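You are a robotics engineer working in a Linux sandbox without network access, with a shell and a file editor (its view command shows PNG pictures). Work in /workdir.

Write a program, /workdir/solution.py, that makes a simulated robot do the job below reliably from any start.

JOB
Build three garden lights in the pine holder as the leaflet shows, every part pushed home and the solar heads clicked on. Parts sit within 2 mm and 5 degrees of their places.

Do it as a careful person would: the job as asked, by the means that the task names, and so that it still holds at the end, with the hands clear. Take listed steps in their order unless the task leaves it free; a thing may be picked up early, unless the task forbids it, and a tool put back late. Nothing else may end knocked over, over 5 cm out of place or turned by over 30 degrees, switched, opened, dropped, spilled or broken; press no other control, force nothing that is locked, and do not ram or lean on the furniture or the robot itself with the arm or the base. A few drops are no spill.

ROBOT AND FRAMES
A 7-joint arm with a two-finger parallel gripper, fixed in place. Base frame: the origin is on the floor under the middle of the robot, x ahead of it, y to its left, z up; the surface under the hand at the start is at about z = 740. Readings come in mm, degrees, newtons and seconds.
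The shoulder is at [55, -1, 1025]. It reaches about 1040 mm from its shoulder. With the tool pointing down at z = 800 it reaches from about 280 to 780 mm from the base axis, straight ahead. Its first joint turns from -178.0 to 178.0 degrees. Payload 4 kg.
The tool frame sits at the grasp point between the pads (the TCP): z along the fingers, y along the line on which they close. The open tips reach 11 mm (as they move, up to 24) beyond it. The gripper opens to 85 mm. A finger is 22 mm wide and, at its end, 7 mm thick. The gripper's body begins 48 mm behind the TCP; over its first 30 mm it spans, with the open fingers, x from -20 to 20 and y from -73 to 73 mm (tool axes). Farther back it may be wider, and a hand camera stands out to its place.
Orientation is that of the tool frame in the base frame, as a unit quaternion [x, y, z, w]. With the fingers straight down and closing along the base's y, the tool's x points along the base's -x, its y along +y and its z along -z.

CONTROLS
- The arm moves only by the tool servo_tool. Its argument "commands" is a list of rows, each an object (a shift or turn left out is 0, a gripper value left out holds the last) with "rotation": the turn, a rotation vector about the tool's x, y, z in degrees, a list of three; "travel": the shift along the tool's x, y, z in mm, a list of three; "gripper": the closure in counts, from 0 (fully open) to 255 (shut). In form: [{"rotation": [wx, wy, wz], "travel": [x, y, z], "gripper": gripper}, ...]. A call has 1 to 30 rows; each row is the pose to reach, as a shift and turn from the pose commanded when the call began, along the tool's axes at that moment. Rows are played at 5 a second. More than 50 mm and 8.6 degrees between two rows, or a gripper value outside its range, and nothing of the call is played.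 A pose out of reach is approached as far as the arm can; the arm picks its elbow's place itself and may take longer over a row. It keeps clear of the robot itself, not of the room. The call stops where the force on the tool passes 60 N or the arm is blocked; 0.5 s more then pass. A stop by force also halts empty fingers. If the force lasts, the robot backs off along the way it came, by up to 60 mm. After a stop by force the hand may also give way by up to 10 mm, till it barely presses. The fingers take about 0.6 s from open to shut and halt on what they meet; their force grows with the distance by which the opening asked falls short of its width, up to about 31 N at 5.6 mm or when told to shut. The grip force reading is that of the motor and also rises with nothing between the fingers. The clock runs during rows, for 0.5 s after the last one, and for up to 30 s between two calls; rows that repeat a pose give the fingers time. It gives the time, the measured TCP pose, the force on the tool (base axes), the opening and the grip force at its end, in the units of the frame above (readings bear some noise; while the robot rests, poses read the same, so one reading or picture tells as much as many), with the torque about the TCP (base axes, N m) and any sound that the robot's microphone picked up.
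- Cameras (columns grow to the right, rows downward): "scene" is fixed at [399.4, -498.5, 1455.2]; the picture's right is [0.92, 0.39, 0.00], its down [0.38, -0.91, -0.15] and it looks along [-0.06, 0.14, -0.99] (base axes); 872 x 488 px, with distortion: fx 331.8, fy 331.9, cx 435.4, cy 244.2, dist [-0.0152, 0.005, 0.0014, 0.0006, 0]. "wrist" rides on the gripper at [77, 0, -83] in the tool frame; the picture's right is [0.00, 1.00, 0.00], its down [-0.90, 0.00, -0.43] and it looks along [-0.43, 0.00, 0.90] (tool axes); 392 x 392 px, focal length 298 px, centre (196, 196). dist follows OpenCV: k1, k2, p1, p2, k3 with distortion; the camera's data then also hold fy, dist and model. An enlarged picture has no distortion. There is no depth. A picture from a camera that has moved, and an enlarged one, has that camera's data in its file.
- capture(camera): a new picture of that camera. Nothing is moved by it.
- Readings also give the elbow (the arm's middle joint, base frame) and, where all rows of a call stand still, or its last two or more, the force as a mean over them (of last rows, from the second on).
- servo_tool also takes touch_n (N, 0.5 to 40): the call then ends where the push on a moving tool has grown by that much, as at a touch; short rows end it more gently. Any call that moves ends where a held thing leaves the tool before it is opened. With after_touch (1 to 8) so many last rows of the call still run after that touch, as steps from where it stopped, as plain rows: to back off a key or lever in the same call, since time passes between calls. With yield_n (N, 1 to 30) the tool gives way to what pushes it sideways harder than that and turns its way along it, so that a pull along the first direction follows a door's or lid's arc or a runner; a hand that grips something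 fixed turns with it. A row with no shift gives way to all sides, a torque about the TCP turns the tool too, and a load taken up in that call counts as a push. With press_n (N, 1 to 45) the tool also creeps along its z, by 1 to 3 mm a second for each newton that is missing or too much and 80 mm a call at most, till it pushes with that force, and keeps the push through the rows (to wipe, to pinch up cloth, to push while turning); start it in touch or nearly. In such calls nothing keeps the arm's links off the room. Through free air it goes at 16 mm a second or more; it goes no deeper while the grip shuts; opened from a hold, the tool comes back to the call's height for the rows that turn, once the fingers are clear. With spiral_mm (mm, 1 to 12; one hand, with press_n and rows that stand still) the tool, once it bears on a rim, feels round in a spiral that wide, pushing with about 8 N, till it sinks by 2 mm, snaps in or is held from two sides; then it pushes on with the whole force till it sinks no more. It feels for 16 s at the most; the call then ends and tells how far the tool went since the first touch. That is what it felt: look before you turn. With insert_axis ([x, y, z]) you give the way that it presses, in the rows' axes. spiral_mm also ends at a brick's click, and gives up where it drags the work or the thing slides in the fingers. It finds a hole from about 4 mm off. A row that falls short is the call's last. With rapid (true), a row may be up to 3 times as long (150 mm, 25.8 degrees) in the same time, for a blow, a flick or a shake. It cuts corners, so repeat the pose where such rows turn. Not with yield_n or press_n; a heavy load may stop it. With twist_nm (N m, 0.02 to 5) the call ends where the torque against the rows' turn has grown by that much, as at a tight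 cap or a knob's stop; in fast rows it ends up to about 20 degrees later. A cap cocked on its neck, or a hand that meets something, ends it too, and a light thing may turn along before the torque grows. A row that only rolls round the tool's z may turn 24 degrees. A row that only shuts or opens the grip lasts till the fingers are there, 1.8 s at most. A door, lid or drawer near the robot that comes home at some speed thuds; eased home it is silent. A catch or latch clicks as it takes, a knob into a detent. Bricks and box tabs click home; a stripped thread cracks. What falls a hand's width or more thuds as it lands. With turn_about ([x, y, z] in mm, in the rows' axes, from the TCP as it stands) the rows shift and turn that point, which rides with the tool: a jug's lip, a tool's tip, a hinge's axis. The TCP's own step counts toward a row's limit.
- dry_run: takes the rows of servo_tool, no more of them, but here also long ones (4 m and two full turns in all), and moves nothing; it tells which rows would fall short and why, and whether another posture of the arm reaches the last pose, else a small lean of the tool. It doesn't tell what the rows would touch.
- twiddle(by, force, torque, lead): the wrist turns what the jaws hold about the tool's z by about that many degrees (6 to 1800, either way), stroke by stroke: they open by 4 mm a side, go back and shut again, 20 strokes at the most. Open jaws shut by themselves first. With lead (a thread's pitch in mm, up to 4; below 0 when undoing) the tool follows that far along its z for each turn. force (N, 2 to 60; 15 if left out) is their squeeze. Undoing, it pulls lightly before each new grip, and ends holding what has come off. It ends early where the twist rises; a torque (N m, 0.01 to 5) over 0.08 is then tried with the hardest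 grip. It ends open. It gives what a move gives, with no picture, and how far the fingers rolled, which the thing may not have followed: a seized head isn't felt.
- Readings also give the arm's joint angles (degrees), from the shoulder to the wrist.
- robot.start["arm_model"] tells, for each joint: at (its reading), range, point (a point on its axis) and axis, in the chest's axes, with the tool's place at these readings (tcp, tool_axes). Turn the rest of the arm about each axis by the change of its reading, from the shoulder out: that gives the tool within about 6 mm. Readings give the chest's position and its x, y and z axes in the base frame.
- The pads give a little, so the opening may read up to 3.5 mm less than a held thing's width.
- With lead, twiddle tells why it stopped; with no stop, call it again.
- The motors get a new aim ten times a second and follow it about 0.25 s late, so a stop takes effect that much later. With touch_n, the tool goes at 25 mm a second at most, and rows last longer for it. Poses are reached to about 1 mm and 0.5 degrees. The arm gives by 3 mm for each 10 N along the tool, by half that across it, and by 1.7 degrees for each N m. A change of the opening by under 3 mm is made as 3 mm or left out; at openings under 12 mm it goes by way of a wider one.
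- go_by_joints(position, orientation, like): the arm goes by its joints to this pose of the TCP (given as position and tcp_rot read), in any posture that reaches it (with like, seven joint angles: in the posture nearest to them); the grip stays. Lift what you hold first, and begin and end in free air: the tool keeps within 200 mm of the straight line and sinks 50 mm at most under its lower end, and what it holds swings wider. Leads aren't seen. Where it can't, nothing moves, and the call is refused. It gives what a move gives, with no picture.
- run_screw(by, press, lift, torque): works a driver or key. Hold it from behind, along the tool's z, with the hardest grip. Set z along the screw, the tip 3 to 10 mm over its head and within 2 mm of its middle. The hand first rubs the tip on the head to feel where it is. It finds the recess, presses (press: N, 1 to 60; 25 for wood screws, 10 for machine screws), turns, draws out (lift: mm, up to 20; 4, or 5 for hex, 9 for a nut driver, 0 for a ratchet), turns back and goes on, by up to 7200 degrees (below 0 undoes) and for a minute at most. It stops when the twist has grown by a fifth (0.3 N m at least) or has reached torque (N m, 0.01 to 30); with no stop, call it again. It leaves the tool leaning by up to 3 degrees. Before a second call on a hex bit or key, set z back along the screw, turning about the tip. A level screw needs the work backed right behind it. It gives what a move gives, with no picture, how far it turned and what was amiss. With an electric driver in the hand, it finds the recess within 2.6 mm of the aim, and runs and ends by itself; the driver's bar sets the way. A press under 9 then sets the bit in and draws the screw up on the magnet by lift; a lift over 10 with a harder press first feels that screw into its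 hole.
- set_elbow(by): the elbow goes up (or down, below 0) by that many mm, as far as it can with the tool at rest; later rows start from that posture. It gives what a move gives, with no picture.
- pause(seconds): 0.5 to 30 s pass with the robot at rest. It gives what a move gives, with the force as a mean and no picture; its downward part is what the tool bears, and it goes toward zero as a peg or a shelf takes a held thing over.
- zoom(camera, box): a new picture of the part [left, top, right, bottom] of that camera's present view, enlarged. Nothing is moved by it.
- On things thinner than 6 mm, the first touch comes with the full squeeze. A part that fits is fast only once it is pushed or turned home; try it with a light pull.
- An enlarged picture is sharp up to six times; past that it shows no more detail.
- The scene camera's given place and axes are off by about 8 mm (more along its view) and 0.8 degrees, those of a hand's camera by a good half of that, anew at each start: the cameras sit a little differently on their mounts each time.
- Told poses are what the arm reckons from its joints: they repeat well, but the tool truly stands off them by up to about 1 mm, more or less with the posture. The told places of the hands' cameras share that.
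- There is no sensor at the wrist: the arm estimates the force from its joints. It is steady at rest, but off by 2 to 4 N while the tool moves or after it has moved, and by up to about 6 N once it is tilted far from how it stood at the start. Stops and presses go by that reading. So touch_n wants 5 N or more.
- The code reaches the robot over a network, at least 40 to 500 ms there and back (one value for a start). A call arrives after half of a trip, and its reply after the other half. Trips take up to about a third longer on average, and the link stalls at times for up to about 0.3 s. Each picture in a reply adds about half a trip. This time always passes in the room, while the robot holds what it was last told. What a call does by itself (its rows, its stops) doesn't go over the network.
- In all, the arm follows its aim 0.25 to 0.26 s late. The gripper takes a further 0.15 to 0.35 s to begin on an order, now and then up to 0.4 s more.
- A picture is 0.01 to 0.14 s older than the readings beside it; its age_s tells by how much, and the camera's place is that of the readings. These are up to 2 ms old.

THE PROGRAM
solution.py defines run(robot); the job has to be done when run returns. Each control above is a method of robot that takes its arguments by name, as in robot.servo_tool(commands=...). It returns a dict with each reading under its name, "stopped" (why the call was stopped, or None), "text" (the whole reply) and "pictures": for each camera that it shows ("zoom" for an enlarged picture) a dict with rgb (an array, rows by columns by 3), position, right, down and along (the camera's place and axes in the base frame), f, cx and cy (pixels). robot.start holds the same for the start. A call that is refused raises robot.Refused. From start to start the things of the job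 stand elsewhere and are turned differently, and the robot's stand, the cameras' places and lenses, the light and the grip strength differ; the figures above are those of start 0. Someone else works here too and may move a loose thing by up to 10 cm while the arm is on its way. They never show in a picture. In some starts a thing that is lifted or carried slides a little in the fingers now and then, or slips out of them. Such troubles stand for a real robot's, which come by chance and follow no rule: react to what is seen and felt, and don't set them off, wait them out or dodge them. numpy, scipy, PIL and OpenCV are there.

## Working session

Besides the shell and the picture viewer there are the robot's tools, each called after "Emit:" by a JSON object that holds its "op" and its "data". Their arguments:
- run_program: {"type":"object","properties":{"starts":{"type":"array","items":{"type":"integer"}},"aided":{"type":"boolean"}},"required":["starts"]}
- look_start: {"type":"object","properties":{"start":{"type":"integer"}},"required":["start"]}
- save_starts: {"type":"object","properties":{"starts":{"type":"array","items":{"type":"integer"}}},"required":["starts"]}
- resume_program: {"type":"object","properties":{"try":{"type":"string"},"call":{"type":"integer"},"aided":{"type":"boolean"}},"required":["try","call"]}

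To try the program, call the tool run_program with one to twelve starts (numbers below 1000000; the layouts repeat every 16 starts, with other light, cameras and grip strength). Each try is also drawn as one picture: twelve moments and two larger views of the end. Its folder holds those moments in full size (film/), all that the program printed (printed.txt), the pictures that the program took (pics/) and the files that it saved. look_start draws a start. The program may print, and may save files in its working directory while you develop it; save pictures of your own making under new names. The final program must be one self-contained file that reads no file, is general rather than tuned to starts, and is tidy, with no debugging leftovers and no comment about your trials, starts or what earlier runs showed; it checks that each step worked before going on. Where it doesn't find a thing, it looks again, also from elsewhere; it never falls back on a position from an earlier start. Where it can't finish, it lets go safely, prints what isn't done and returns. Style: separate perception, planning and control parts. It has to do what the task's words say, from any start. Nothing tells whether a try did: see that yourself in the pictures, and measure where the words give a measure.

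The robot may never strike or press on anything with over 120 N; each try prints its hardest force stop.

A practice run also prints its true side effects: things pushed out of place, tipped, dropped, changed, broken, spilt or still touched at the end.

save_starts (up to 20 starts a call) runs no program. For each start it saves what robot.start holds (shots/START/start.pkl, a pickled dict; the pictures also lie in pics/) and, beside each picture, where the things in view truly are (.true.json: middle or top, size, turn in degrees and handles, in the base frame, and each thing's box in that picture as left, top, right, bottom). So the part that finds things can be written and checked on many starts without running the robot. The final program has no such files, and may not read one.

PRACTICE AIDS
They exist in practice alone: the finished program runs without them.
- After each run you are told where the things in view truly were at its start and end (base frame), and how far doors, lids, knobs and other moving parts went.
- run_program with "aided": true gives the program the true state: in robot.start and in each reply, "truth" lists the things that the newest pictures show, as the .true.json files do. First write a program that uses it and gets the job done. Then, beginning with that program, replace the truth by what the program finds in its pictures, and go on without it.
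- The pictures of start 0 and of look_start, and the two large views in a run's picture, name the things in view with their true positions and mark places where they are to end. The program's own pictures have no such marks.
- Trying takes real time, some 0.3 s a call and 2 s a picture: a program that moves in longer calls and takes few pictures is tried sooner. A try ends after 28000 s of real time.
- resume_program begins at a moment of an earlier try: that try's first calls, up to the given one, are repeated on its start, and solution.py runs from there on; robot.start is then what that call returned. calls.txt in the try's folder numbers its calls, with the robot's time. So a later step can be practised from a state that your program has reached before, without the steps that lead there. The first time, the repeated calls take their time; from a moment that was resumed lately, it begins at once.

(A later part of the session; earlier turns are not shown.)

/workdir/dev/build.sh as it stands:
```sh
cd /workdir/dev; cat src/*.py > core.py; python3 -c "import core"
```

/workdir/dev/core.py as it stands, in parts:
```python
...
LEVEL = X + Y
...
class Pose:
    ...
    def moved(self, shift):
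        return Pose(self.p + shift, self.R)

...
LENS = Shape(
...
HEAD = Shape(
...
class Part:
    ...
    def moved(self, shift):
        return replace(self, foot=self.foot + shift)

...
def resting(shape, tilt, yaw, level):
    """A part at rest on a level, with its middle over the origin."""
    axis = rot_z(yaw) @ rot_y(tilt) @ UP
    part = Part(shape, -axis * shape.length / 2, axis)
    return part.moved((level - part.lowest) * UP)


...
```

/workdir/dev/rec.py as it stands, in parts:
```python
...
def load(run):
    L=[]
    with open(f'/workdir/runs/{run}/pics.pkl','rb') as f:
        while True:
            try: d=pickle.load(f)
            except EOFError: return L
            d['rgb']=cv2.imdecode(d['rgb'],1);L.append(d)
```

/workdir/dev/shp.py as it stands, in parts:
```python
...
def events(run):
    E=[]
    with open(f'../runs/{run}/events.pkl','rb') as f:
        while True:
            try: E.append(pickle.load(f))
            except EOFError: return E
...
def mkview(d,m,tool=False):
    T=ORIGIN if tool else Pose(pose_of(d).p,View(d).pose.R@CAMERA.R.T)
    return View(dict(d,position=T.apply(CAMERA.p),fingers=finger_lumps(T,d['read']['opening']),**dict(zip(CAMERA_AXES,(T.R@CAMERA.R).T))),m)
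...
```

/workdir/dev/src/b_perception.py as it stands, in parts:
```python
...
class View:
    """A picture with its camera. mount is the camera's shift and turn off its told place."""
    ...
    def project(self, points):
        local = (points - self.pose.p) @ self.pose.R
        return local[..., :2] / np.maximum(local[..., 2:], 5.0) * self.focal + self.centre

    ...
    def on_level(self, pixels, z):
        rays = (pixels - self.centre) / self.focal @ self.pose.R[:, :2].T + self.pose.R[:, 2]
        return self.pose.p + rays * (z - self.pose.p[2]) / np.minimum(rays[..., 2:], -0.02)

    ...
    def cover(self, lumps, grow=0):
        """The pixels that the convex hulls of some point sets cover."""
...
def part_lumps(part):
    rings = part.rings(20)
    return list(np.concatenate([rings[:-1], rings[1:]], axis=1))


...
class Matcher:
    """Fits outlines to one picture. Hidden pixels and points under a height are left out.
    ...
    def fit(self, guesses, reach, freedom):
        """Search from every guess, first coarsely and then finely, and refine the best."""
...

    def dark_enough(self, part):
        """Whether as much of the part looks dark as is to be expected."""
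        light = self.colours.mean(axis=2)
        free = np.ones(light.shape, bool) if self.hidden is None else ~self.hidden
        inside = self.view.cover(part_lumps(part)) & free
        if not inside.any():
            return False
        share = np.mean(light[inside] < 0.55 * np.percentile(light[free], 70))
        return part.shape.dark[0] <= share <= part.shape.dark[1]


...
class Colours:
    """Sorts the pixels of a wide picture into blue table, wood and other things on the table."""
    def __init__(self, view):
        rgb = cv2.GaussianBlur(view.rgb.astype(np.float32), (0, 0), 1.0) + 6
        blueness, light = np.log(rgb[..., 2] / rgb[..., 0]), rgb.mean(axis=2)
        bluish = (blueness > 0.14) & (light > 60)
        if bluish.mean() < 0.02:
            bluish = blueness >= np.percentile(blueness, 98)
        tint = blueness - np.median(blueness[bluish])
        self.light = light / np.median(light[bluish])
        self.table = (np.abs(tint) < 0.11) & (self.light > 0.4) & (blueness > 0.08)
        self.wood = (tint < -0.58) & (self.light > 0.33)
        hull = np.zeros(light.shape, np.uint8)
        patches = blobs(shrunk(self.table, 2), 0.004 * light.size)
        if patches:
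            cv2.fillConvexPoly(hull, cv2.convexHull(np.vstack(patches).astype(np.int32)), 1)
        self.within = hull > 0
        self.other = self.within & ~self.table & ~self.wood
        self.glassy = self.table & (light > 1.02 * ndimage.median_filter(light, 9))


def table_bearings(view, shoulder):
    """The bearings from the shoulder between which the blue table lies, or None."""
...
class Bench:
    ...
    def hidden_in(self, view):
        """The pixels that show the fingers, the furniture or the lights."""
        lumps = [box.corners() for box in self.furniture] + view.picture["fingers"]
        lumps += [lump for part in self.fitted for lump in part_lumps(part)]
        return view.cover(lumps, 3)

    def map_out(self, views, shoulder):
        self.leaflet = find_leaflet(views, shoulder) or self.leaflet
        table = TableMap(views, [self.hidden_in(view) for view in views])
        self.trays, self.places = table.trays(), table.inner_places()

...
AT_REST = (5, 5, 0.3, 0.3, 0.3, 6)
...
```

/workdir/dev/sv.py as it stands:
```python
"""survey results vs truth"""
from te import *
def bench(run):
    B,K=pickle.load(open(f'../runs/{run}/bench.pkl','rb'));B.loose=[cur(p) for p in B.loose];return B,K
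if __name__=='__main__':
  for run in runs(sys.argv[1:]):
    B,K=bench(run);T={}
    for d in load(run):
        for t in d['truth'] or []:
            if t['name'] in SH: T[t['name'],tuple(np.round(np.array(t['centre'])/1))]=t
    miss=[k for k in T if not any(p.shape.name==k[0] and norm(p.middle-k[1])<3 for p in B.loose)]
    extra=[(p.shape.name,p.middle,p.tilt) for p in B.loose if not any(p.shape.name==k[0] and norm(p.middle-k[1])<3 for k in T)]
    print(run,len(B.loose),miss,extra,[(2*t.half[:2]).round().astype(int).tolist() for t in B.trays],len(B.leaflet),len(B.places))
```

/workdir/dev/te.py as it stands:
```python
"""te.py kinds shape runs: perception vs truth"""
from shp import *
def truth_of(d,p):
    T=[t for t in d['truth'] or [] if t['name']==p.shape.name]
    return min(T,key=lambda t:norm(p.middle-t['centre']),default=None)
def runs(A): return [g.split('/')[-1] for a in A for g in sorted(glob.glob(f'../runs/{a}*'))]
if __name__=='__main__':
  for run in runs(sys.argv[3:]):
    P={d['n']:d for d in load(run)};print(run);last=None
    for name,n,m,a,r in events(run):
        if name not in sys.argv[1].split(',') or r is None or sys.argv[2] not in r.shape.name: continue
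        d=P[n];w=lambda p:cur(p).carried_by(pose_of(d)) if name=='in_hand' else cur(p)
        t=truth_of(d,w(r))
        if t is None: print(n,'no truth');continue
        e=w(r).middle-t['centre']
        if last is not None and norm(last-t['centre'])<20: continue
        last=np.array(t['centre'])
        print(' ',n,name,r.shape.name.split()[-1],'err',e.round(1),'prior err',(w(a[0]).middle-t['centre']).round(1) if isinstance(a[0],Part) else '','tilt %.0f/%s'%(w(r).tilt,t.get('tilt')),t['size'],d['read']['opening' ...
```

View /tmp/m.png

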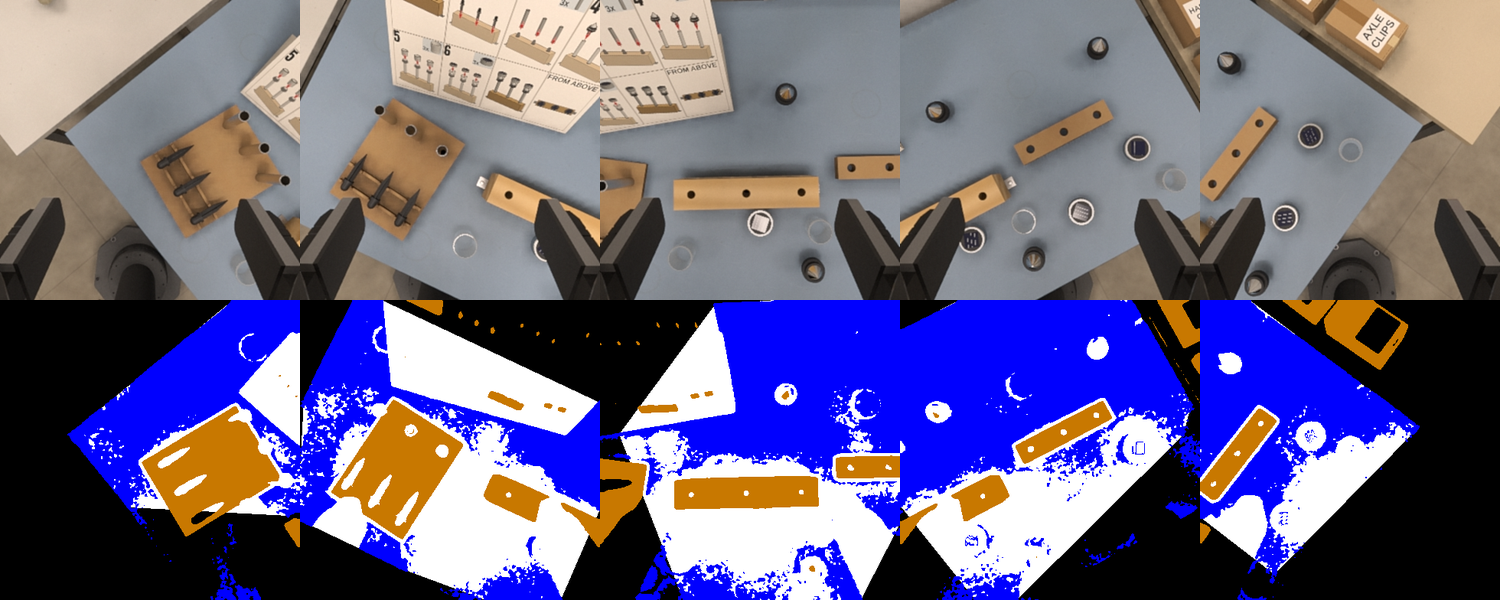

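```bash
cd /workdir/dev && python3 - <<'E'
p='src/b_perception.py';s=open(p).read()
a=s.index("        bluish = (blueness > 0.14)");b=s.index("        self.wood =")
s=s[:a]+'''        lit = light > 0.6 * np.median(light)
        bluish = lit & (blueness >= np.percentile(blueness[lit], 88))
        for _ in range(3):
            tint = blueness - np.median(blueness[bluish])
            bluish = lit & (np.abs(tint) < 0.1)
        self.light = light / np.median(light[bluish])
        self.table = (np.abs(tint) < 0.11) & (self.light > 0.4)
'''+s[b:]
s=s.replace('''    def dark_enough(self, part):
        """Whether as much of the part looks dark as is to be expected."""''','''    def shade_suits(self, part):
        """Whether the part looks as dark as it should, or lets the background through."""''')
s=s.replace('''        share = np.mean(light[inside] < 0.55 * np.percentile(light[free], 70))
''','''        shade = light[inside] / np.percentile(light[free], 70)
        share = np.mean((shade < 0.55) | (shade > 1.35) & part.shape.clear)
''').replace("dark_enough","shade_suits")
open(p,'w').write(s)
E
sh build.sh; cat > t2.py <<'E'
from sv import *
for run in runs(['015','016']):
    L=load(run);B,K=bench(run);P={d['n']:d for d in L};E=events(run);m=E[0][2]
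    W=[mkview(d,m) for d in L if d['cam']=='wrist'][:5]
    B.map_out(W,K.shoulder);v=W[2];c=Colours(v);rgb=v.rgb.astype(float)+6;bl=np.log(rgb[...,2]/rgb[...,0])
    sh=collections.defaultdict(list)
    for name,n,m,a,r in E:
        if r is None or a[1] or r.shape.name not in (LENS.name,HEAD.name): continue
        t=truth_of(P[n],r)
        if t is None or norm(r.middle-t['centre'])>3: print('false',n,r.shape.name);continue
        v=mkview(P[n],m);M=Matcher(v,r.middle,B.hidden_in(v));p=cur(r)
        if p.shape is HEAD: p=M.fit([resting(LENS,0,0,740).moved(v.on_level(v.project(p.top),785)*LEVEL)],(10,10,0),AT_REST).part
        li=M.colours.mean(2);ins=v.cover(part_lumps(p))&~M.hidden;x=li[ins]/np.percentile(li[~M.hidden],70);sh[r.shape.name].append(np.mean((x<.55)|(x>1.35)))
    print(run[-2:],'bl %.2f li %d'%(np.median(bl[c.table]),np.median(rgb[c.table])),table_bearings(View(L[0]),K.shoulder).round(),[(2*t.half[:2]).round().astype(int).tolist() for t in B.trays],len(B.leaflet),len(B.places),'lens max %.2f head min %.2f'%(max(sh[LENS.name]),min(sh[HEAD.name])))
E
python3 t2.py
```

```text
16 bl 0.19 li 147 [-97.  10.] [[232, 56], [202, 257]] 2 593 lens max 0.03 head min 0.61
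17 bl 0.09 li 140 [-21. 107.] [[52, 233], [260, 198]] 2 577 lens max 0.05 head min 0.54
18 bl 0.20 li 164 [-114.   12.] [[230, 52], [199, 257]] 2 543 lens max 0.00 head min 0.65
19 bl 0.20 li 146 [-94.  13.] [[230, 52], [198, 258]] 2 530 lens max 0.05 head min 0.53
20 bl 0.20 li 149 [-10. 104.] [[52, 233], [259, 199]] 2 616 lens max 0.03 head min 0.66
21 bl 0.18 li 156 [-61.  57.] [[232, 52], [199, 262]] 2 498 lens max 0.05 head min 0.59
22 bl 0.27 li 140 [-16. 105.] [[52, 230], [257, 201]] 2 604 lens max 0.03 head min 0.61
23 bl 0.18 li 161 [-103.   -0.] [[233, 55], [203, 258]] 2 518 lens max 0.00 head min 0.64
24 bl 0.20 li 128 [-108.   12.] [[231, 54], [200, 258]] 2 531 lens max 0.00 head min 0.59
25 bl 0.20 li 155 [-104.   15.] [[230, 52], [200, 258]] 2 597 lens max 0.00 head min 0.60
26 bl 0.27 li 155 [-62.  59.] [[228, 48], [258, 202]] 2 624 lens max 0.00 head min 0.68
27 bl 0.23 li 142 [-57.  67.] [[196, 52], [254, 196]] 2 613 lens max 0.00 head min 0.43
false 42 solar head
28 bl 0.17 li 152 [-67.  61.] [[196, 52], [257, 201]] 2 604 lens max 0.01 head min 0.68
29 bl 0.19 li 141 [-114.    9.] [[230, 52], [198, 259]] 2 550 lens max 0.00 head min 0.62
30 bl 0.30 li 140 [-101.   21.] [[232, 55], [199, 259]] 2 633 lens max 0.04 head min 0.47
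31 bl 0.26 li 142 [-59.  54.] [[200, 48], [258, 200]] 2 592 lens max 0.05 head min 0.56
```

```bash
cd /workdir/dev; wc -l src/*.py; cat build.sh; cat wrap.py; cat dbg.py
```

```text
  293 src/a_geometry.py
  702 src/b_perception.py
  329 src/c_planning.py
  124 src/d_control.py
  318 src/e_job.py
 1766 total
cd /workdir/dev; cat src/*.py > core.py; python3 -c "import core"
import sys; sys.path.insert(0,'/workdir/dev')
import dbg
def run(robot): dbg.go(robot)
"""dev instrumentation: logs what perception and planning return"""
import core,numpy as np,time,pickle,traceback
from core import *
from rec import Rec
np.set_printoptions(precision=1,suppress=True,linewidth=200)
MAXREC=5
def fmt(x):
    if isinstance(x,Part): return f'<{x.shape.name.split()[-1]} m{x.middle} t{x.tilt:.1f} y{bearing(x.axis):.0f}>'
    if isinstance(x,Hold): return f'<hold c{x.cost:.0f} {fmt(x.pose)} {fmt(x.part)}>'
    if isinstance(x,Pose): return f'<{x.p} yaw{wrap(yaw_of(x)):.0f} lean{degrees(atan2(x.R[2,0],-x.R[2,2])):.0f}>'
    if isinstance(x,Match): return f'q{x.quality:.2f}{fmt(x.part)}'
    if isinstance(x,Light): return f'<light{x.hole} {len(x.parts)}>'
    if isinstance(x,(View,Bench)): return ''
    if isinstance(x,(tuple,list)): return ' '.join(fmt(y) for y in x)
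    return str(x)
def instrument(R):
    ev=open('events.pkl','wb');best=[]
    def wrapm(cls,name,pre=False):
        f=getattr(cls,name,None)
        if f is None: return
        def g(self,*a,**k):
            if name=='recover':
                R.rec=R.__dict__.get('rec',0)+1
                if R.rec>MAXREC: raise RuntimeError('too many setbacks')
            if pre: R.say('>>',name,fmt(a))
            if cls is Eyes: R.tag=name;best.clear()
            t=time.process_time()
            try: r=f(self,*a,**k)
            except Setback as e: R.say('!!',name,e);raise
            if not pre or r is not None:
                ex=''
                if cls is Eyes:
                    b=sorted(best,key=lambda m:-m.quality)
                    ex=' '.join(f'{m.part.shape.name.split()[-1]}{m.part.tilt:.0f}:{m.quality:.2f}' for m in b[:3])
                    pickle.dump((name,R.n,self.mount,a,r[0] if isinstance(r,tuple) else r),ev);ev.flush()
                R.say('  =',name,fmt(a),'->',fmt(r),ex,f'{time.process_time()-t:.1f}s')
            if name in('survey','look_round'): R.say('   loose',fmt(self.bench.loose))
            if name=='find_bench': R.mount=self.eyes.mount;R.say('   mount',self.eyes.mount.round(2).tolist(),fmt(self.bench.lights))
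            return r
        setattr(cls,name,g)
    f0=Matcher.fit
    def fit(s,*a,**k): r=f0(s,*a,**k);best.append(r);return r
    Matcher.fit=fit
    fi=core.identify
    def ident(bench,view,place,toppled):
        best.clear();t=time.process_time();r=fi(bench,view,place,toppled)
        b=sorted(best,key=lambda m:-m.quality)
        R.say('  = identify',toppled,place,'->',fmt(r),' '.join(f'{m.part.shape.name.split()[-1]}{m.part.tilt:.0f}:{m.quality:.2f}' for m in b[:3]),f'{time.process_time()-t:.1f}s')
        pickle.dump(('identify',view.picture['n'],R.mount,(place,toppled),r.part if r.quality>.48 else None),ev);ev.flush()
        return r
    core.identify=ident
    for n in 'locate in_hand on_light between_fingers'.split(): wrapm(Eyes,n)
    for n in 'find_bench survey look_round fetch insert lay_over push_home finish recover choose_grasp choose_seating let_go'.split(): wrapm(Builder,n,True)
def go(robot,fn=None):
    R=Rec(robot);instrument(R)
    try: (fn or core.run)(R)
    except Exception: traceback.print_exc(file=R.f);print(traceback.format_exc()[-400:])
    R.say('END real',round(time.time()-R.t0),'sim',R.last['time_s'])
```

```bash
cd /workdir/dev; cat src/a_geometry.py
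```

```text
"""Build three solar garden lights in the pine holder, step by step as the leaflet shows.

Lengths are in mm, angles in degrees and forces in newtons. Places are in the base frame
unless a name or a docstring says otherwise.
"""
from dataclasses import dataclass, replace
from functools import lru_cache
from itertools import combinations, product
from math import acos, atan2, cos, degrees, hypot, radians, sin, sqrt

import cv2
import numpy as np
from numpy.linalg import norm
from scipy import ndimage
from scipy.optimize import least_squares
from scipy.spatial.transform import Rotation

# ======================================================================================
# Geometry: frames, the parts and the hand
# ======================================================================================

X, Y, UP = np.eye(3)
LEVEL = X + Y
TABLE_Z = 740.0
HOLDER_SIZE = (290.0, 60.0, 75.0)
BRACKETS_SIZE = (340.0, 30.0, 25.0)
HOLDER_TOP = TABLE_Z + HOLDER_SIZE[2]
HOLE_PITCH = 110.0
BOARD_HEIGHT = 12.0
DISH_BLOCK_HEIGHT = 22.0
CRADLE_HEIGHT = 33.0
LEAFLET_WIDTH, LEAFLET_HEIGHT, LEAFLET_LEAN = 420.0, 297.0, 27.0
FULL_OPENING = 85.3
PAD_HALF_WIDTH = 11.0


def unit(vector):
    return vector / np.maximum(norm(vector, axis=-1, keepdims=True), 1e-12)


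def wrap(angle, period=360.0):
    return (angle + period / 2) % period - period / 2


def heading(angle):
    return np.array([cos(radians(angle)), sin(radians(angle)), 0.0])


def bearing(vector):
    return degrees(atan2(vector[1], vector[0]))


def angle_between(a, b):
    return degrees(atan2(norm(np.cross(a, b)), a @ b))


def rot_z(angle):
    c, s = cos(radians(angle)), sin(radians(angle))
    return np.array([[c, -s, 0.0], [s, c, 0.0], [0.0, 0.0, 1.0]])


def rot_y(angle):
    c, s = cos(radians(angle)), sin(radians(angle))
    return np.array([[c, 0.0, s], [0.0, 1.0, 0.0], [-s, 0.0, c]])


def rotation(vector):
    return cv2.Rodrigues(np.radians(np.asarray(vector, float)))[0]


def rotation_vector(matrix):
    return Rotation.from_matrix(matrix).as_rotvec(degrees=True)


def frame_along(axis):
    """An orthonormal frame whose z is the axis and whose y is level."""
    y = np.cross(UP, axis)
    y = unit(y) if norm(y) > 1e-6 else Y
    return np.column_stack([np.cross(y, axis), y, axis])


def tool_axes(yaw, lean=0.0):
    """Fingers down with the camera's side towards yaw, then leant that way by lean."""
    return rot_z(yaw) @ np.diag([1.0, -1.0, -1.0]) @ rot_y(lean)


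@dataclass(frozen=True, eq=False)
class Pose:
    p: np.ndarray
    R: np.ndarray

    def moved(self, shift):
        return Pose(self.p + shift, self.R)

    def apply(self, points):
        return points @ self.R.T + self.p

    def inverse(self):
        return Pose(-self.p @ self.R, self.R.T)

    def step_to(self, other):
        """The shift and the turn to another pose, along this pose's axes."""
        return (other.p - self.p) @ self.R, rotation_vector(self.R.T @ other.R)

    def towards(self, other, share):
        shift, turn = self.step_to(other)
        return Pose(self.apply(share * shift), self.R @ rotation(share * turn))

    def is_near(self, other, distance, angle):
        shift, turn = self.step_to(other)
        return norm(shift) <= distance and norm(turn) <= angle


ORIGIN = Pose(np.zeros(3), np.eye(3))


def subdivide(poses, distance, angle):
    """The path through the poses in steps no longer than given, without its first pose."""
    path = []
    for a, b in zip(poses, poses[1:]):
        shift, turn = a.step_to(b)
        count = int(max(norm(shift) / distance, norm(turn) / angle)) + 1
        path += [a.towards(b, (i + 1) / count) for i in range(count)]
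    return path


@dataclass(frozen=True, eq=False)
class Shape:
    """A round part. Heights run up from its foot as it stands in the finished light.

    An edge's contrast is 1 if it is brighter outside, -1 if inside and 0 if either may be.
    """
    name: str
    profile: tuple          # (radius, height, contrast or None for an edge too faint to use)
    rims: tuple = ()        # (radius, height, contrast) of circles on the end faces
    clear: bool = False
    finned: float = -np.inf     # up to this height it is a cross of flat fins
    slack: float = 0.4      # how far its true outline may lie off that of the profile
    dark: tuple = (0, 1)    # the least and the most of it that looks dark
    rests: tuple = ()       # the tilts at which it rests on a level surface
    grip_height: float = 0.0
    shoulder: tuple = ()    # (opening, height) at which the fingertips can push it down
    seat: float = 0.0       # height of the foot over the holder's top, when home
    overlap: float = 0.0    # travel from meeting the part beneath to home
    caught: float = 0.0     # the stretch of that travel in which it can no longer miss
    tight: float = 0.0      # the last stretch, which needs a push

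    @property
    def length(self):
        return self.profile[-1][1]

    @property
    def radius(self):
        return max(point[0] for point in self.profile)

    @property
    def width(self):
        return 2 * self.radius

    @property
    def free_opening(self):
        """The opening at which the fingers pass the part."""
        return self.width + 17


def dome(radius, height, sign):
    """The profile of a dark half ball, upwards; it bulges up if sign is 1, down if -1."""
    angles = sorted(sign * radians(angle) for angle in (0, 20, 40, 60, 80, 89))
    return tuple((radius * cos(a), height + radius * sin(a), 1) for a in angles)


HOLE = Shape("hole", ((8.3, -1, None), (8.3, 0, None)), rims=((8.3, 0, 1),), slack=0.8)
SPIKE = Shape(
    "ground spike",
    ((0.5, 0, 1), (8, 32, 1), (8, 68, 1), (11.4, 68, 1), (11.4, 73, 1), (9, 73, 1))
    + dome(9, 86, 1),
    finned=68, slack=0.8, dark=(0.5, 1), rests=(84.5, 101),
    grip_height=70, shoulder=(0, 95), seat=-68, overlap=68, caught=30)
STEM = Shape(
    "steel stem", ((10, 0, None), (10.4, 0.4, 0), (10.4, 99.4, 0), (10, 100, None)),
    rims=((9.45, 0, 1), (9.45, 100, 1)), rests=(0, 90),
    grip_height=84, shoulder=(14, 100), seat=5, overlap=22, caught=17, tight=10)
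REFLECTOR = Shape(
    "reflector base",
    dome(9, 9, -1) + ((9, 22, 1), (11, 22, 1), (23.9, 31.8, 1), (23.9, 43, 1), (19.6, 43, 1),
                      (19.6, 52.8, 1), (15, 52.8, 0), (1.2, 74, 0)),
    rims=((15, 52.8, 0),), dark=(0.2, 1), rests=(0, 59.5, 90, 114),
    grip_height=37.5, shoulder=(41, 43), seat=83, overlap=22, caught=17, tight=10)
LENS = Shape(
    "ribbed lens", ((22.8, 0, 0), (22.8, 10, 0), (26, 38, 0), (26, 43.7, 0), (25, 45, None)),
    rims=((23.15, 45, 0), (26, 43.7, 0)), clear=True, dark=(0, 0.2), rests=(0, 84.5, 180),
    grip_height=39, shoulder=(42, 45), seat=126, overlap=31, caught=7.5, tight=5)
HEAD = Shape(
    "solar head", ((29.1, 0, 0), (29.15, 17.3, 0), (27.6, 20, 0)), rims=((24.6, 20, 1),),
    rests=(0, 90, 180), grip_height=11, shoulder=(20, 20), seat=165, overlap=6, caught=3.2, tight=1.2)
STEPS = (SPIKE, STEM, REFLECTOR, LENS, HEAD)


@dataclass(frozen=True, eq=False)
class Part:
    shape: Shape
    foot: np.ndarray
    axis: np.ndarray

    def at(self, height):
        return self.foot + height * self.axis

    @property
    def middle(self):
        return self.at(self.shape.length / 2)

    @property
    def top(self):
        return self.at(self.shape.length)

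    @property
    def waist(self):
        """The point of the axis at which it is gripped."""
        return self.at(self.shape.grip_height)

    @property
    def tilt(self):
        return angle_between(self.axis, UP)

    @property
    def lowest(self):
        return min(self.at(h)[2] - r * hypot(*self.axis[:2]) for r, h, _ in self.shape.profile)

    def moved(self, shift):
        return replace(self, foot=self.foot + shift)

    def turned(self, vector):
        """The part after a turn about its waist."""
        return self.moved(-self.waist).carried_by(Pose(self.waist, rotation(vector)))

    def carried_by(self, pose):
        return Part(self.shape, pose.apply(self.foot), pose.R @ self.axis)

    def rings(self, count=12):
        """Points round each circle of the profile, as an array [circle, point, xyz]."""
        spokes = np.array([heading(360 * i / count) for i in range(count)])
        spokes = spokes @ frame_along(self.axis).T
        return np.array([self.at(h) + r * spokes for r, h, _ in self.shape.profile])


def resting(shape, tilt, yaw, level):
    """A part at rest on a level, with its middle over the origin."""
    axis = rot_z(yaw) @ rot_y(tilt) @ UP
    part = Part(shape, -axis * shape.length / 2, axis)
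    return part.moved((level - part.lowest) * UP)


@dataclass(frozen=True, eq=False)
class Box:
    pose: Pose
    half: np.ndarray

    def corners(self):
        return self.pose.apply(np.array(list(product((-1, 1), repeat=3))) * self.half)

    @property
    def top(self):
        return self.pose.p[2] + self.half[2]

    def margin(self, point):
        """How far inside the sides of a standing box a point lies."""
        return (self.half - np.abs((point - self.pose.p) @ self.pose.R))[:2].min()


CAMERA = Pose(np.array([76.9, 0.0, -83.0]), rot_y(-25.48) @ rot_z(90))     # in the tool frame


def tip_reach(opening):
    """How far the fingertips stand beyond the TCP at an opening."""
    return min(24.0, sqrt(57.15 ** 2 - (opening / 2 - 5) ** 2) - 32.3)


@lru_cache(maxsize=None)
def hand_spheres(opening):
    """Rows of x, y, z, radius in the tool frame that cover the hand up to the wrist."""
    gap, tip = opening / 2, tip_reach(opening)
    side = [(x, gap + share * thickness, tip - back, 0)
            for back, thickness in ((0, 7), (13, 9), (26, 12), (38, 15))
            for x in (-PAD_HALF_WIDTH, 0, PAD_HALF_WIDTH) for share in (0, 1)]
    for x in (-7, 7):
        side += [(x, gap + 17, tip - 50, 13), (x, gap / 2 + 38, tip / 2 - 52, 13),
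                 (x, 54 + gap / 7, -62, 14), (x, 28, -60, 14)]
    side += [(0, 22, -88, 30), (52, 6, -108, 14), (70, 10, -98, 16), (86, 10, -90, 16),
             (-44, 8, -90, 15), (-44, 8, -108, 15), (54, 12, -160, 20), (54, 32, -160, 20)]
    middle = [(0, 0, -72, 24)] + [(0, 0, -z, 40) for z in range(100, 200, 25)]
    middle += [(0, 0, -z, 48) for z in range(205, 320, 35)]
    return np.array(side + [(x, -y, z, r) for x, y, z, r in side] + middle, float)
```

```bash
cd /workdir/dev; cat src/e_job.py
```

```text
# ======================================================================================
# The job
# ======================================================================================

class Builder:
    """Works through the leaflet: each kind of part goes onto all lights before the next."""
    LOOKOUTS = ((540, 30), (560, 40), (430, 15))     # distance from the shoulder, lean
    LOOKOUT_HEIGHT = 1170.0
    GAP = 9.0               # between a held part and what it goes on, while lining up
    HOME = 1.0              # a part that stands no higher than this over its seat is home
    PUSHES = (30, 36, 42)
    TRIES = 8

    def __init__(self, robot):
        self.robot = robot
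        self.kinematics = Kinematics(robot.start)
        self.arm = Arm(robot, self.kinematics)
        self.eyes = Eyes(robot, self.arm)
        self.bench = self.planner = self.bearings = None
        self.held = None

    # ---- Moving about ----

    def lookout(self, direction, distance, lean):
        x, y, _ = self.kinematics.shoulder + distance * heading(direction)
        return Pose(np.array([x, y, self.LOOKOUT_HEIGHT]), tool_axes(direction, lean))

    def direction_of(self, place):
        return bearing(place - self.kinematics.shoulder)

    def travel(self, goal, opening=None):
        """Go to a pose by a clear route, and there change the opening if one is given."""
        obstacles = self.planner.obstacles() if self.planner else Obstacles([], [])
        body = Body(self.kinematics, max(self.arm.opening, opening or 0), self.held)
        route = plan_route(self.arm.joints, goal, body, obstacles)
        if route is None:
            raise Setback("there is no clear way")
        if not all(self.arm.swing(joints) for joints in route):
            raise Setback("the arm was stopped on its way")
        if opening is not None and abs(opening - self.arm.opening) > 3:
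            self.arm.set_opening(opening)

    def rise(self, height):
        if not self.arm.follow([self.kinematics.drawn_in(self.arm.commanded.moved(height * UP))],
                               step=20):
            raise Setback("the arm could not rise")

    # ---- Looking round ----

    def sweep(self, distance, lean):
        """Stop at lookouts all along the table."""
        directions = np.linspace(self.bearings[0] + 12, self.bearings[1] - 12, 5)
        if self.direction_of(self.arm.pose.p) > directions[2]:
            directions = directions[::-1]
        for direction in directions:
            self.travel(self.lookout(direction, distance, lean), FULL_OPENING)
            yield direction

    def find_bench(self):
        """Find the table and the holder, and calibrate the hand camera on the holder."""
        shoulder = self.kinematics.shoulder
        scene = self.robot.capture(camera="scene")["pictures"]["scene"]
        self.bearings = table_bearings(View(scene), shoulder)
        if self.bearings is None:
            self.bearings = bearing(scene["position"] - shoulder) + np.array([-60, 60])
        ready = self.lookout(self.direction_of(self.arm.pose.p), 480, 15)
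        self.arm.swing(self.kinematics.nearest_joints(ready))
        views = []
        for distance, lean in self.LOOKOUTS:
            views += [self.eyes.wide() for _ in self.sweep(distance, lean)]
            holes = find_holder(views)
            if holes is not None:
                break
        else:
            raise Setback("the holder was not found")
        pictures = [view.picture for view in views]
        for yaw, lean in ((-90, 0), (0, 25), (90, 0)):
            axes = tool_axes(bearing(holes[1] - shoulder) + yaw, lean)
            self.travel(Pose(holes[1] - axes @ CAMERA.apply(280 * UP), axes))
            pictures.append(self.eyes.wide().picture)
        calibration = calibrate(pictures, holes)
        if calibration is None:
            raise Setback("the holder's holes were not seen well enough")
        self.eyes.mount, holes = calibration
        self.bench = Bench(holes)
        self.bench.map_out([View(view.picture, self.eyes.mount) for view in views], shoulder)
        self.planner = Planner(self.kinematics, self.bench)

    def survey(self):
        """Find all loose parts afresh, from further lookouts while some are missing."""
        self.travel(self.lookout(self.direction_of(self.arm.pose.p), *self.LOOKOUTS[0]))
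        self.bench.loose = []
        for distance, lean in self.LOOKOUTS:
            doubtful = [sight for _ in self.sweep(distance, lean)
                        for sight in self.eyes.scan(self.bench)]
            self.eyes.puzzle_out(self.bench, doubtful)
            if not self.bench.lacking(self.bench.parts):
                break

    def look_round(self, place):
        """Find the loose parts near a place afresh, and all of them if one is then missing."""
        self.travel(self.lookout(self.direction_of(place), *self.LOOKOUTS[0]), FULL_OPENING)
        self.bench.loose = [part for part in self.bench.loose
                            if norm((part.middle - place)[:2]) > 150]
        self.eyes.puzzle_out(self.bench, self.eyes.scan(self.bench))
        if self.bench.lacking(self.bench.parts):
            self.survey()

    # ---- Taking a part ----

    def choose_grasp(self, light):
        parts = [part for part in self.bench.loose if part.shape is light.needs]
        for plan in (self.planner.direct_grasp, self.planner.grasp):
            grasps = [grasp for grasp in (plan(part, light) for part in parts) if grasp]
            if grasps:
                return min(grasps, key=lambda grasp: grasp.cost)
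        raise Setback(f"no {light.needs.name} can be taken")

    def look_again(self, part):
        """Update a loose part from a close look."""
        found = self.eyes.locate(part)
        if found is None:
            raise Setback(f"the {part.shape.name} is not where it was")
        self.bench.forget(part)
        self.bench.note(found)
        return found

    def fetch(self, light):
        """Take a part for a light and lift it."""
        grasp = self.choose_grasp(light)
        shape = grasp.part.shape
        for _ in range(3):
            self.travel(self.planner.over(grasp.pose), shape.free_opening)
            part = self.look_again(grasp.part)
            if norm(part.waist - grasp.part.waist) < 3:
                break
            grasp = self.planner.grasp(part, light) or self.choose_grasp(light)
        else:
            raise Setback(f"the {shape.name} does not keep still")
        pose = pose_with(grasp.held, part, grasp.pose.R[:, 1])
        self.arm.follow([pose.moved(45 * UP)])
        self.arm.align(pose.moved(40 * UP), within=1.5)
        if not self.arm.lower(40, 5):
            raise Setback(f"the fingers met something beside the {shape.name}")
        self.arm.align(pose, within=0.9)
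        seen = self.look_again(part)
        if norm(seen.waist - part.waist) > 4:
            raise Setback(f"the {shape.name} is not between the fingers")
        self.held = part.carried_by(self.arm.pose.inverse())
        self.bench.forget(seen)
        self.arm.set_opening(0)
        self.check_hold()
        self.rise(self.planner.HOVER)

    def is_holding(self):
        return self.held is not None and self.arm.opening > 8

    def check_hold(self):
        if not self.is_holding():
            raise Setback(f"the {self.held.shape.name} is not in the fingers")

    def look_at_held(self):
        """Measure how the part sits in the fingers now."""
        self.check_hold()
        seen = self.eyes.in_hand(self.held)
        if seen is None:
            raise Setback(f"the {self.held.shape.name} cannot be made out in the fingers")
        self.held, view = seen
        return view

    # ---- Fitting a part ----

    def choose_seating(self, light):
        """How to set the held part on a light. A head's stripes are to run across the holder."""
        view = self.look_at_held()
        if self.held.shape is HEAD:
            stripes = pose_for(self.held, light.seat(), 0).R @ stripe_direction(view, self.held)
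            yaws = self.bench.yaw - bearing(stripes) + np.array([90, 270])
            seating = self.planner.seating(self.held, light, yaws)
            if seating.cost < 60:
                return seating
        return self.planner.seating(self.held, light)

    def insert(self, light, yaw):
        """Line the held part up over a light and lower it. Tells whether it has gone in."""
        seat = light.seat()
        shape = seat.shape
        start = seat.moved((shape.overlap + self.GAP) * UP)
        self.travel(pose_for(self.held, start.moved(12 * UP), yaw))
        for nudge in [0 * X] * 2 + [1.3 * heading(yaw + 60 * i) for i in (0, 3, 1, 4, 2, 5)]:
            self.look_at_held()
            self.arm.align(pose_for(self.held, start.moved(nudge), yaw),
                           0.45 if shape in (LENS, HEAD) else 0.9)
            line, rest = self.arm.pose.p, self.arm.force[2]
            home = self.planner.seating_pose(self.held, light, yaw).p[2]
            self.arm.lower(line[2] - home - 0.6 * shape.tight, 2.0)
            if self.arm.pose.p[2] - home < shape.caught:
                if shape.tight:
                    self.arm.press(line, home - 2, 26, rest)
                return True
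            self.rise(line[2] - self.arm.commanded.p[2])
        return False

    def let_go(self):
        self.arm.set_opening(self.held.shape.free_opening)
        self.held = None
        self.rise(self.planner.HOVER)

    def lay_over(self, light):
        """Lay the held part on the table so that it can be taken in a better way."""
        hold = self.planner.lay_over(self.held, light)
        if hold is None:
            raise Setback(f"there is no place to lay the {self.held.shape.name} down")
        self.travel(self.planner.over(hold.pose))
        self.look_at_held()
        pose = pose_for(self.held, hold.part, yaw_of(hold.pose))
        self.arm.follow([pose.moved(15 * UP)])
        self.arm.lower(15, 1.5)
        self.bench.note(hold.part)
        self.let_go()

    def fingertips_on(self, light):
        """The next part of a light as if held under the fingertips, and the yaw to push it at."""
        opening, height = light.needs.shoulder
        tips = Part(light.needs, (tip_reach(opening) + height) * UP, -UP)
        return tips, yaw_of(self.planner.seating(tips, light).pose)

    def push_home(self, light, part, force):
        """Push a part down on its light with the fingertips. Tells how proud it then feels."""
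        tips, yaw = self.fingertips_on(light)
        touching = pose_for(tips, replace(part, axis=UP), yaw)
        home = pose_for(tips, light.seat(), yaw).p[2]
        self.bench.note(part)
        self.travel(touching.moved(45 * UP), part.shape.shoulder[0])
        self.bench.forget(part)
        self.arm.follow([touching.moved(20 * UP)])
        self.arm.align(touching.moved(self.GAP * UP), within=0.9)
        line, rest = self.arm.pose.p, self.arm.force[2]
        self.arm.lower(self.GAP + 3, 1.5)
        self.arm.press(line, home - 3, force, rest)
        proud = self.arm.pose.p[2] - home
        self.rise(self.planner.HOVER - 15)
        self.arm.set_opening(FULL_OPENING)
        return proud

    def finish(self, light, part):
        """See that the part on a light is home, pushing it if need be, and enter it as done."""
        seat, felt = light.seat(), np.inf
        shape = seat.shape
        for force in self.PUSHES + (None,):
            if part is None:
                raise Setback(f"the {shape.name} is not on the light")
            seen = part.foot[2] - seat.foot[2]
            clicked = shape is not HEAD or self.arm.snapped or force is None
            if min(seen, felt) < (self.HOME if shape.tight else 4) and clicked:
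                sight = part.waist - self.arm.pose.apply(CAMERA.p)
                light.parts.append(part.moved(-seen * sight / min(sight[2], -0.7 * norm(sight))))
                return
            if force is not None:
                felt = self.push_home(light, part, force if shape.tight else force / 3)
                part = self.eyes.on_light(light)
        raise Setback(f"the {shape.name} does not go home")

    def add_part(self, light):
        """Fetch the part that a light needs next and fit it."""
        if self.held is None:
            self.fetch(light)
        seating = self.choose_seating(light)
        self.arm.snapped = False
        if seating.cost < np.inf and self.insert(light, yaw_of(seating.pose)):
            self.let_go()
            self.finish(light, self.eyes.on_light(light))
        else:
            self.lay_over(light)

    def recover(self, light):
        """After a setback, see what the hand holds, what is on the light and how things lie."""
        self.arm.settle()
        if self.is_holding():
            return
        self.held, place = None, self.arm.pose.p
        self.rise(np.clip(1100 - place[2], 1, self.planner.HOVER))
        if norm((place - light.hole)[:2]) < 70:
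            tips, yaw = self.fingertips_on(light)
            lift = light.needs.overlap + 60
            self.travel(pose_for(tips, light.seat(), yaw).moved(lift * UP), FULL_OPENING)
            part = self.eyes.on_light(light)
            if part is not None:
                return self.finish(light, part)
        self.look_round(place)

    def next_light(self, shape):
        """Of the lights that need a part, the one farthest from where those parts lie."""
        lights = [light for light in self.bench.lights if light.needs is shape]
        places = [part.middle for part in self.bench.loose if part.shape is shape]
        return max(lights, default=None,
                   key=lambda light: sum(norm(light.hole - place) for place in places))

    def build(self):
        self.find_bench()
        self.survey()
        for shape in STEPS:
            for _ in range(self.TRIES):
                light = self.next_light(shape)
                if light is None:
                    break
                try:
                    self.add_part(light)
                except Setback as setback:
                    print(f"Trying again: {setback}.")
                    self.recover(light)
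        self.travel(self.lookout(np.mean(self.bearings), 480, 15), FULL_OPENING)


def run(robot):
    Builder(robot).build()
```

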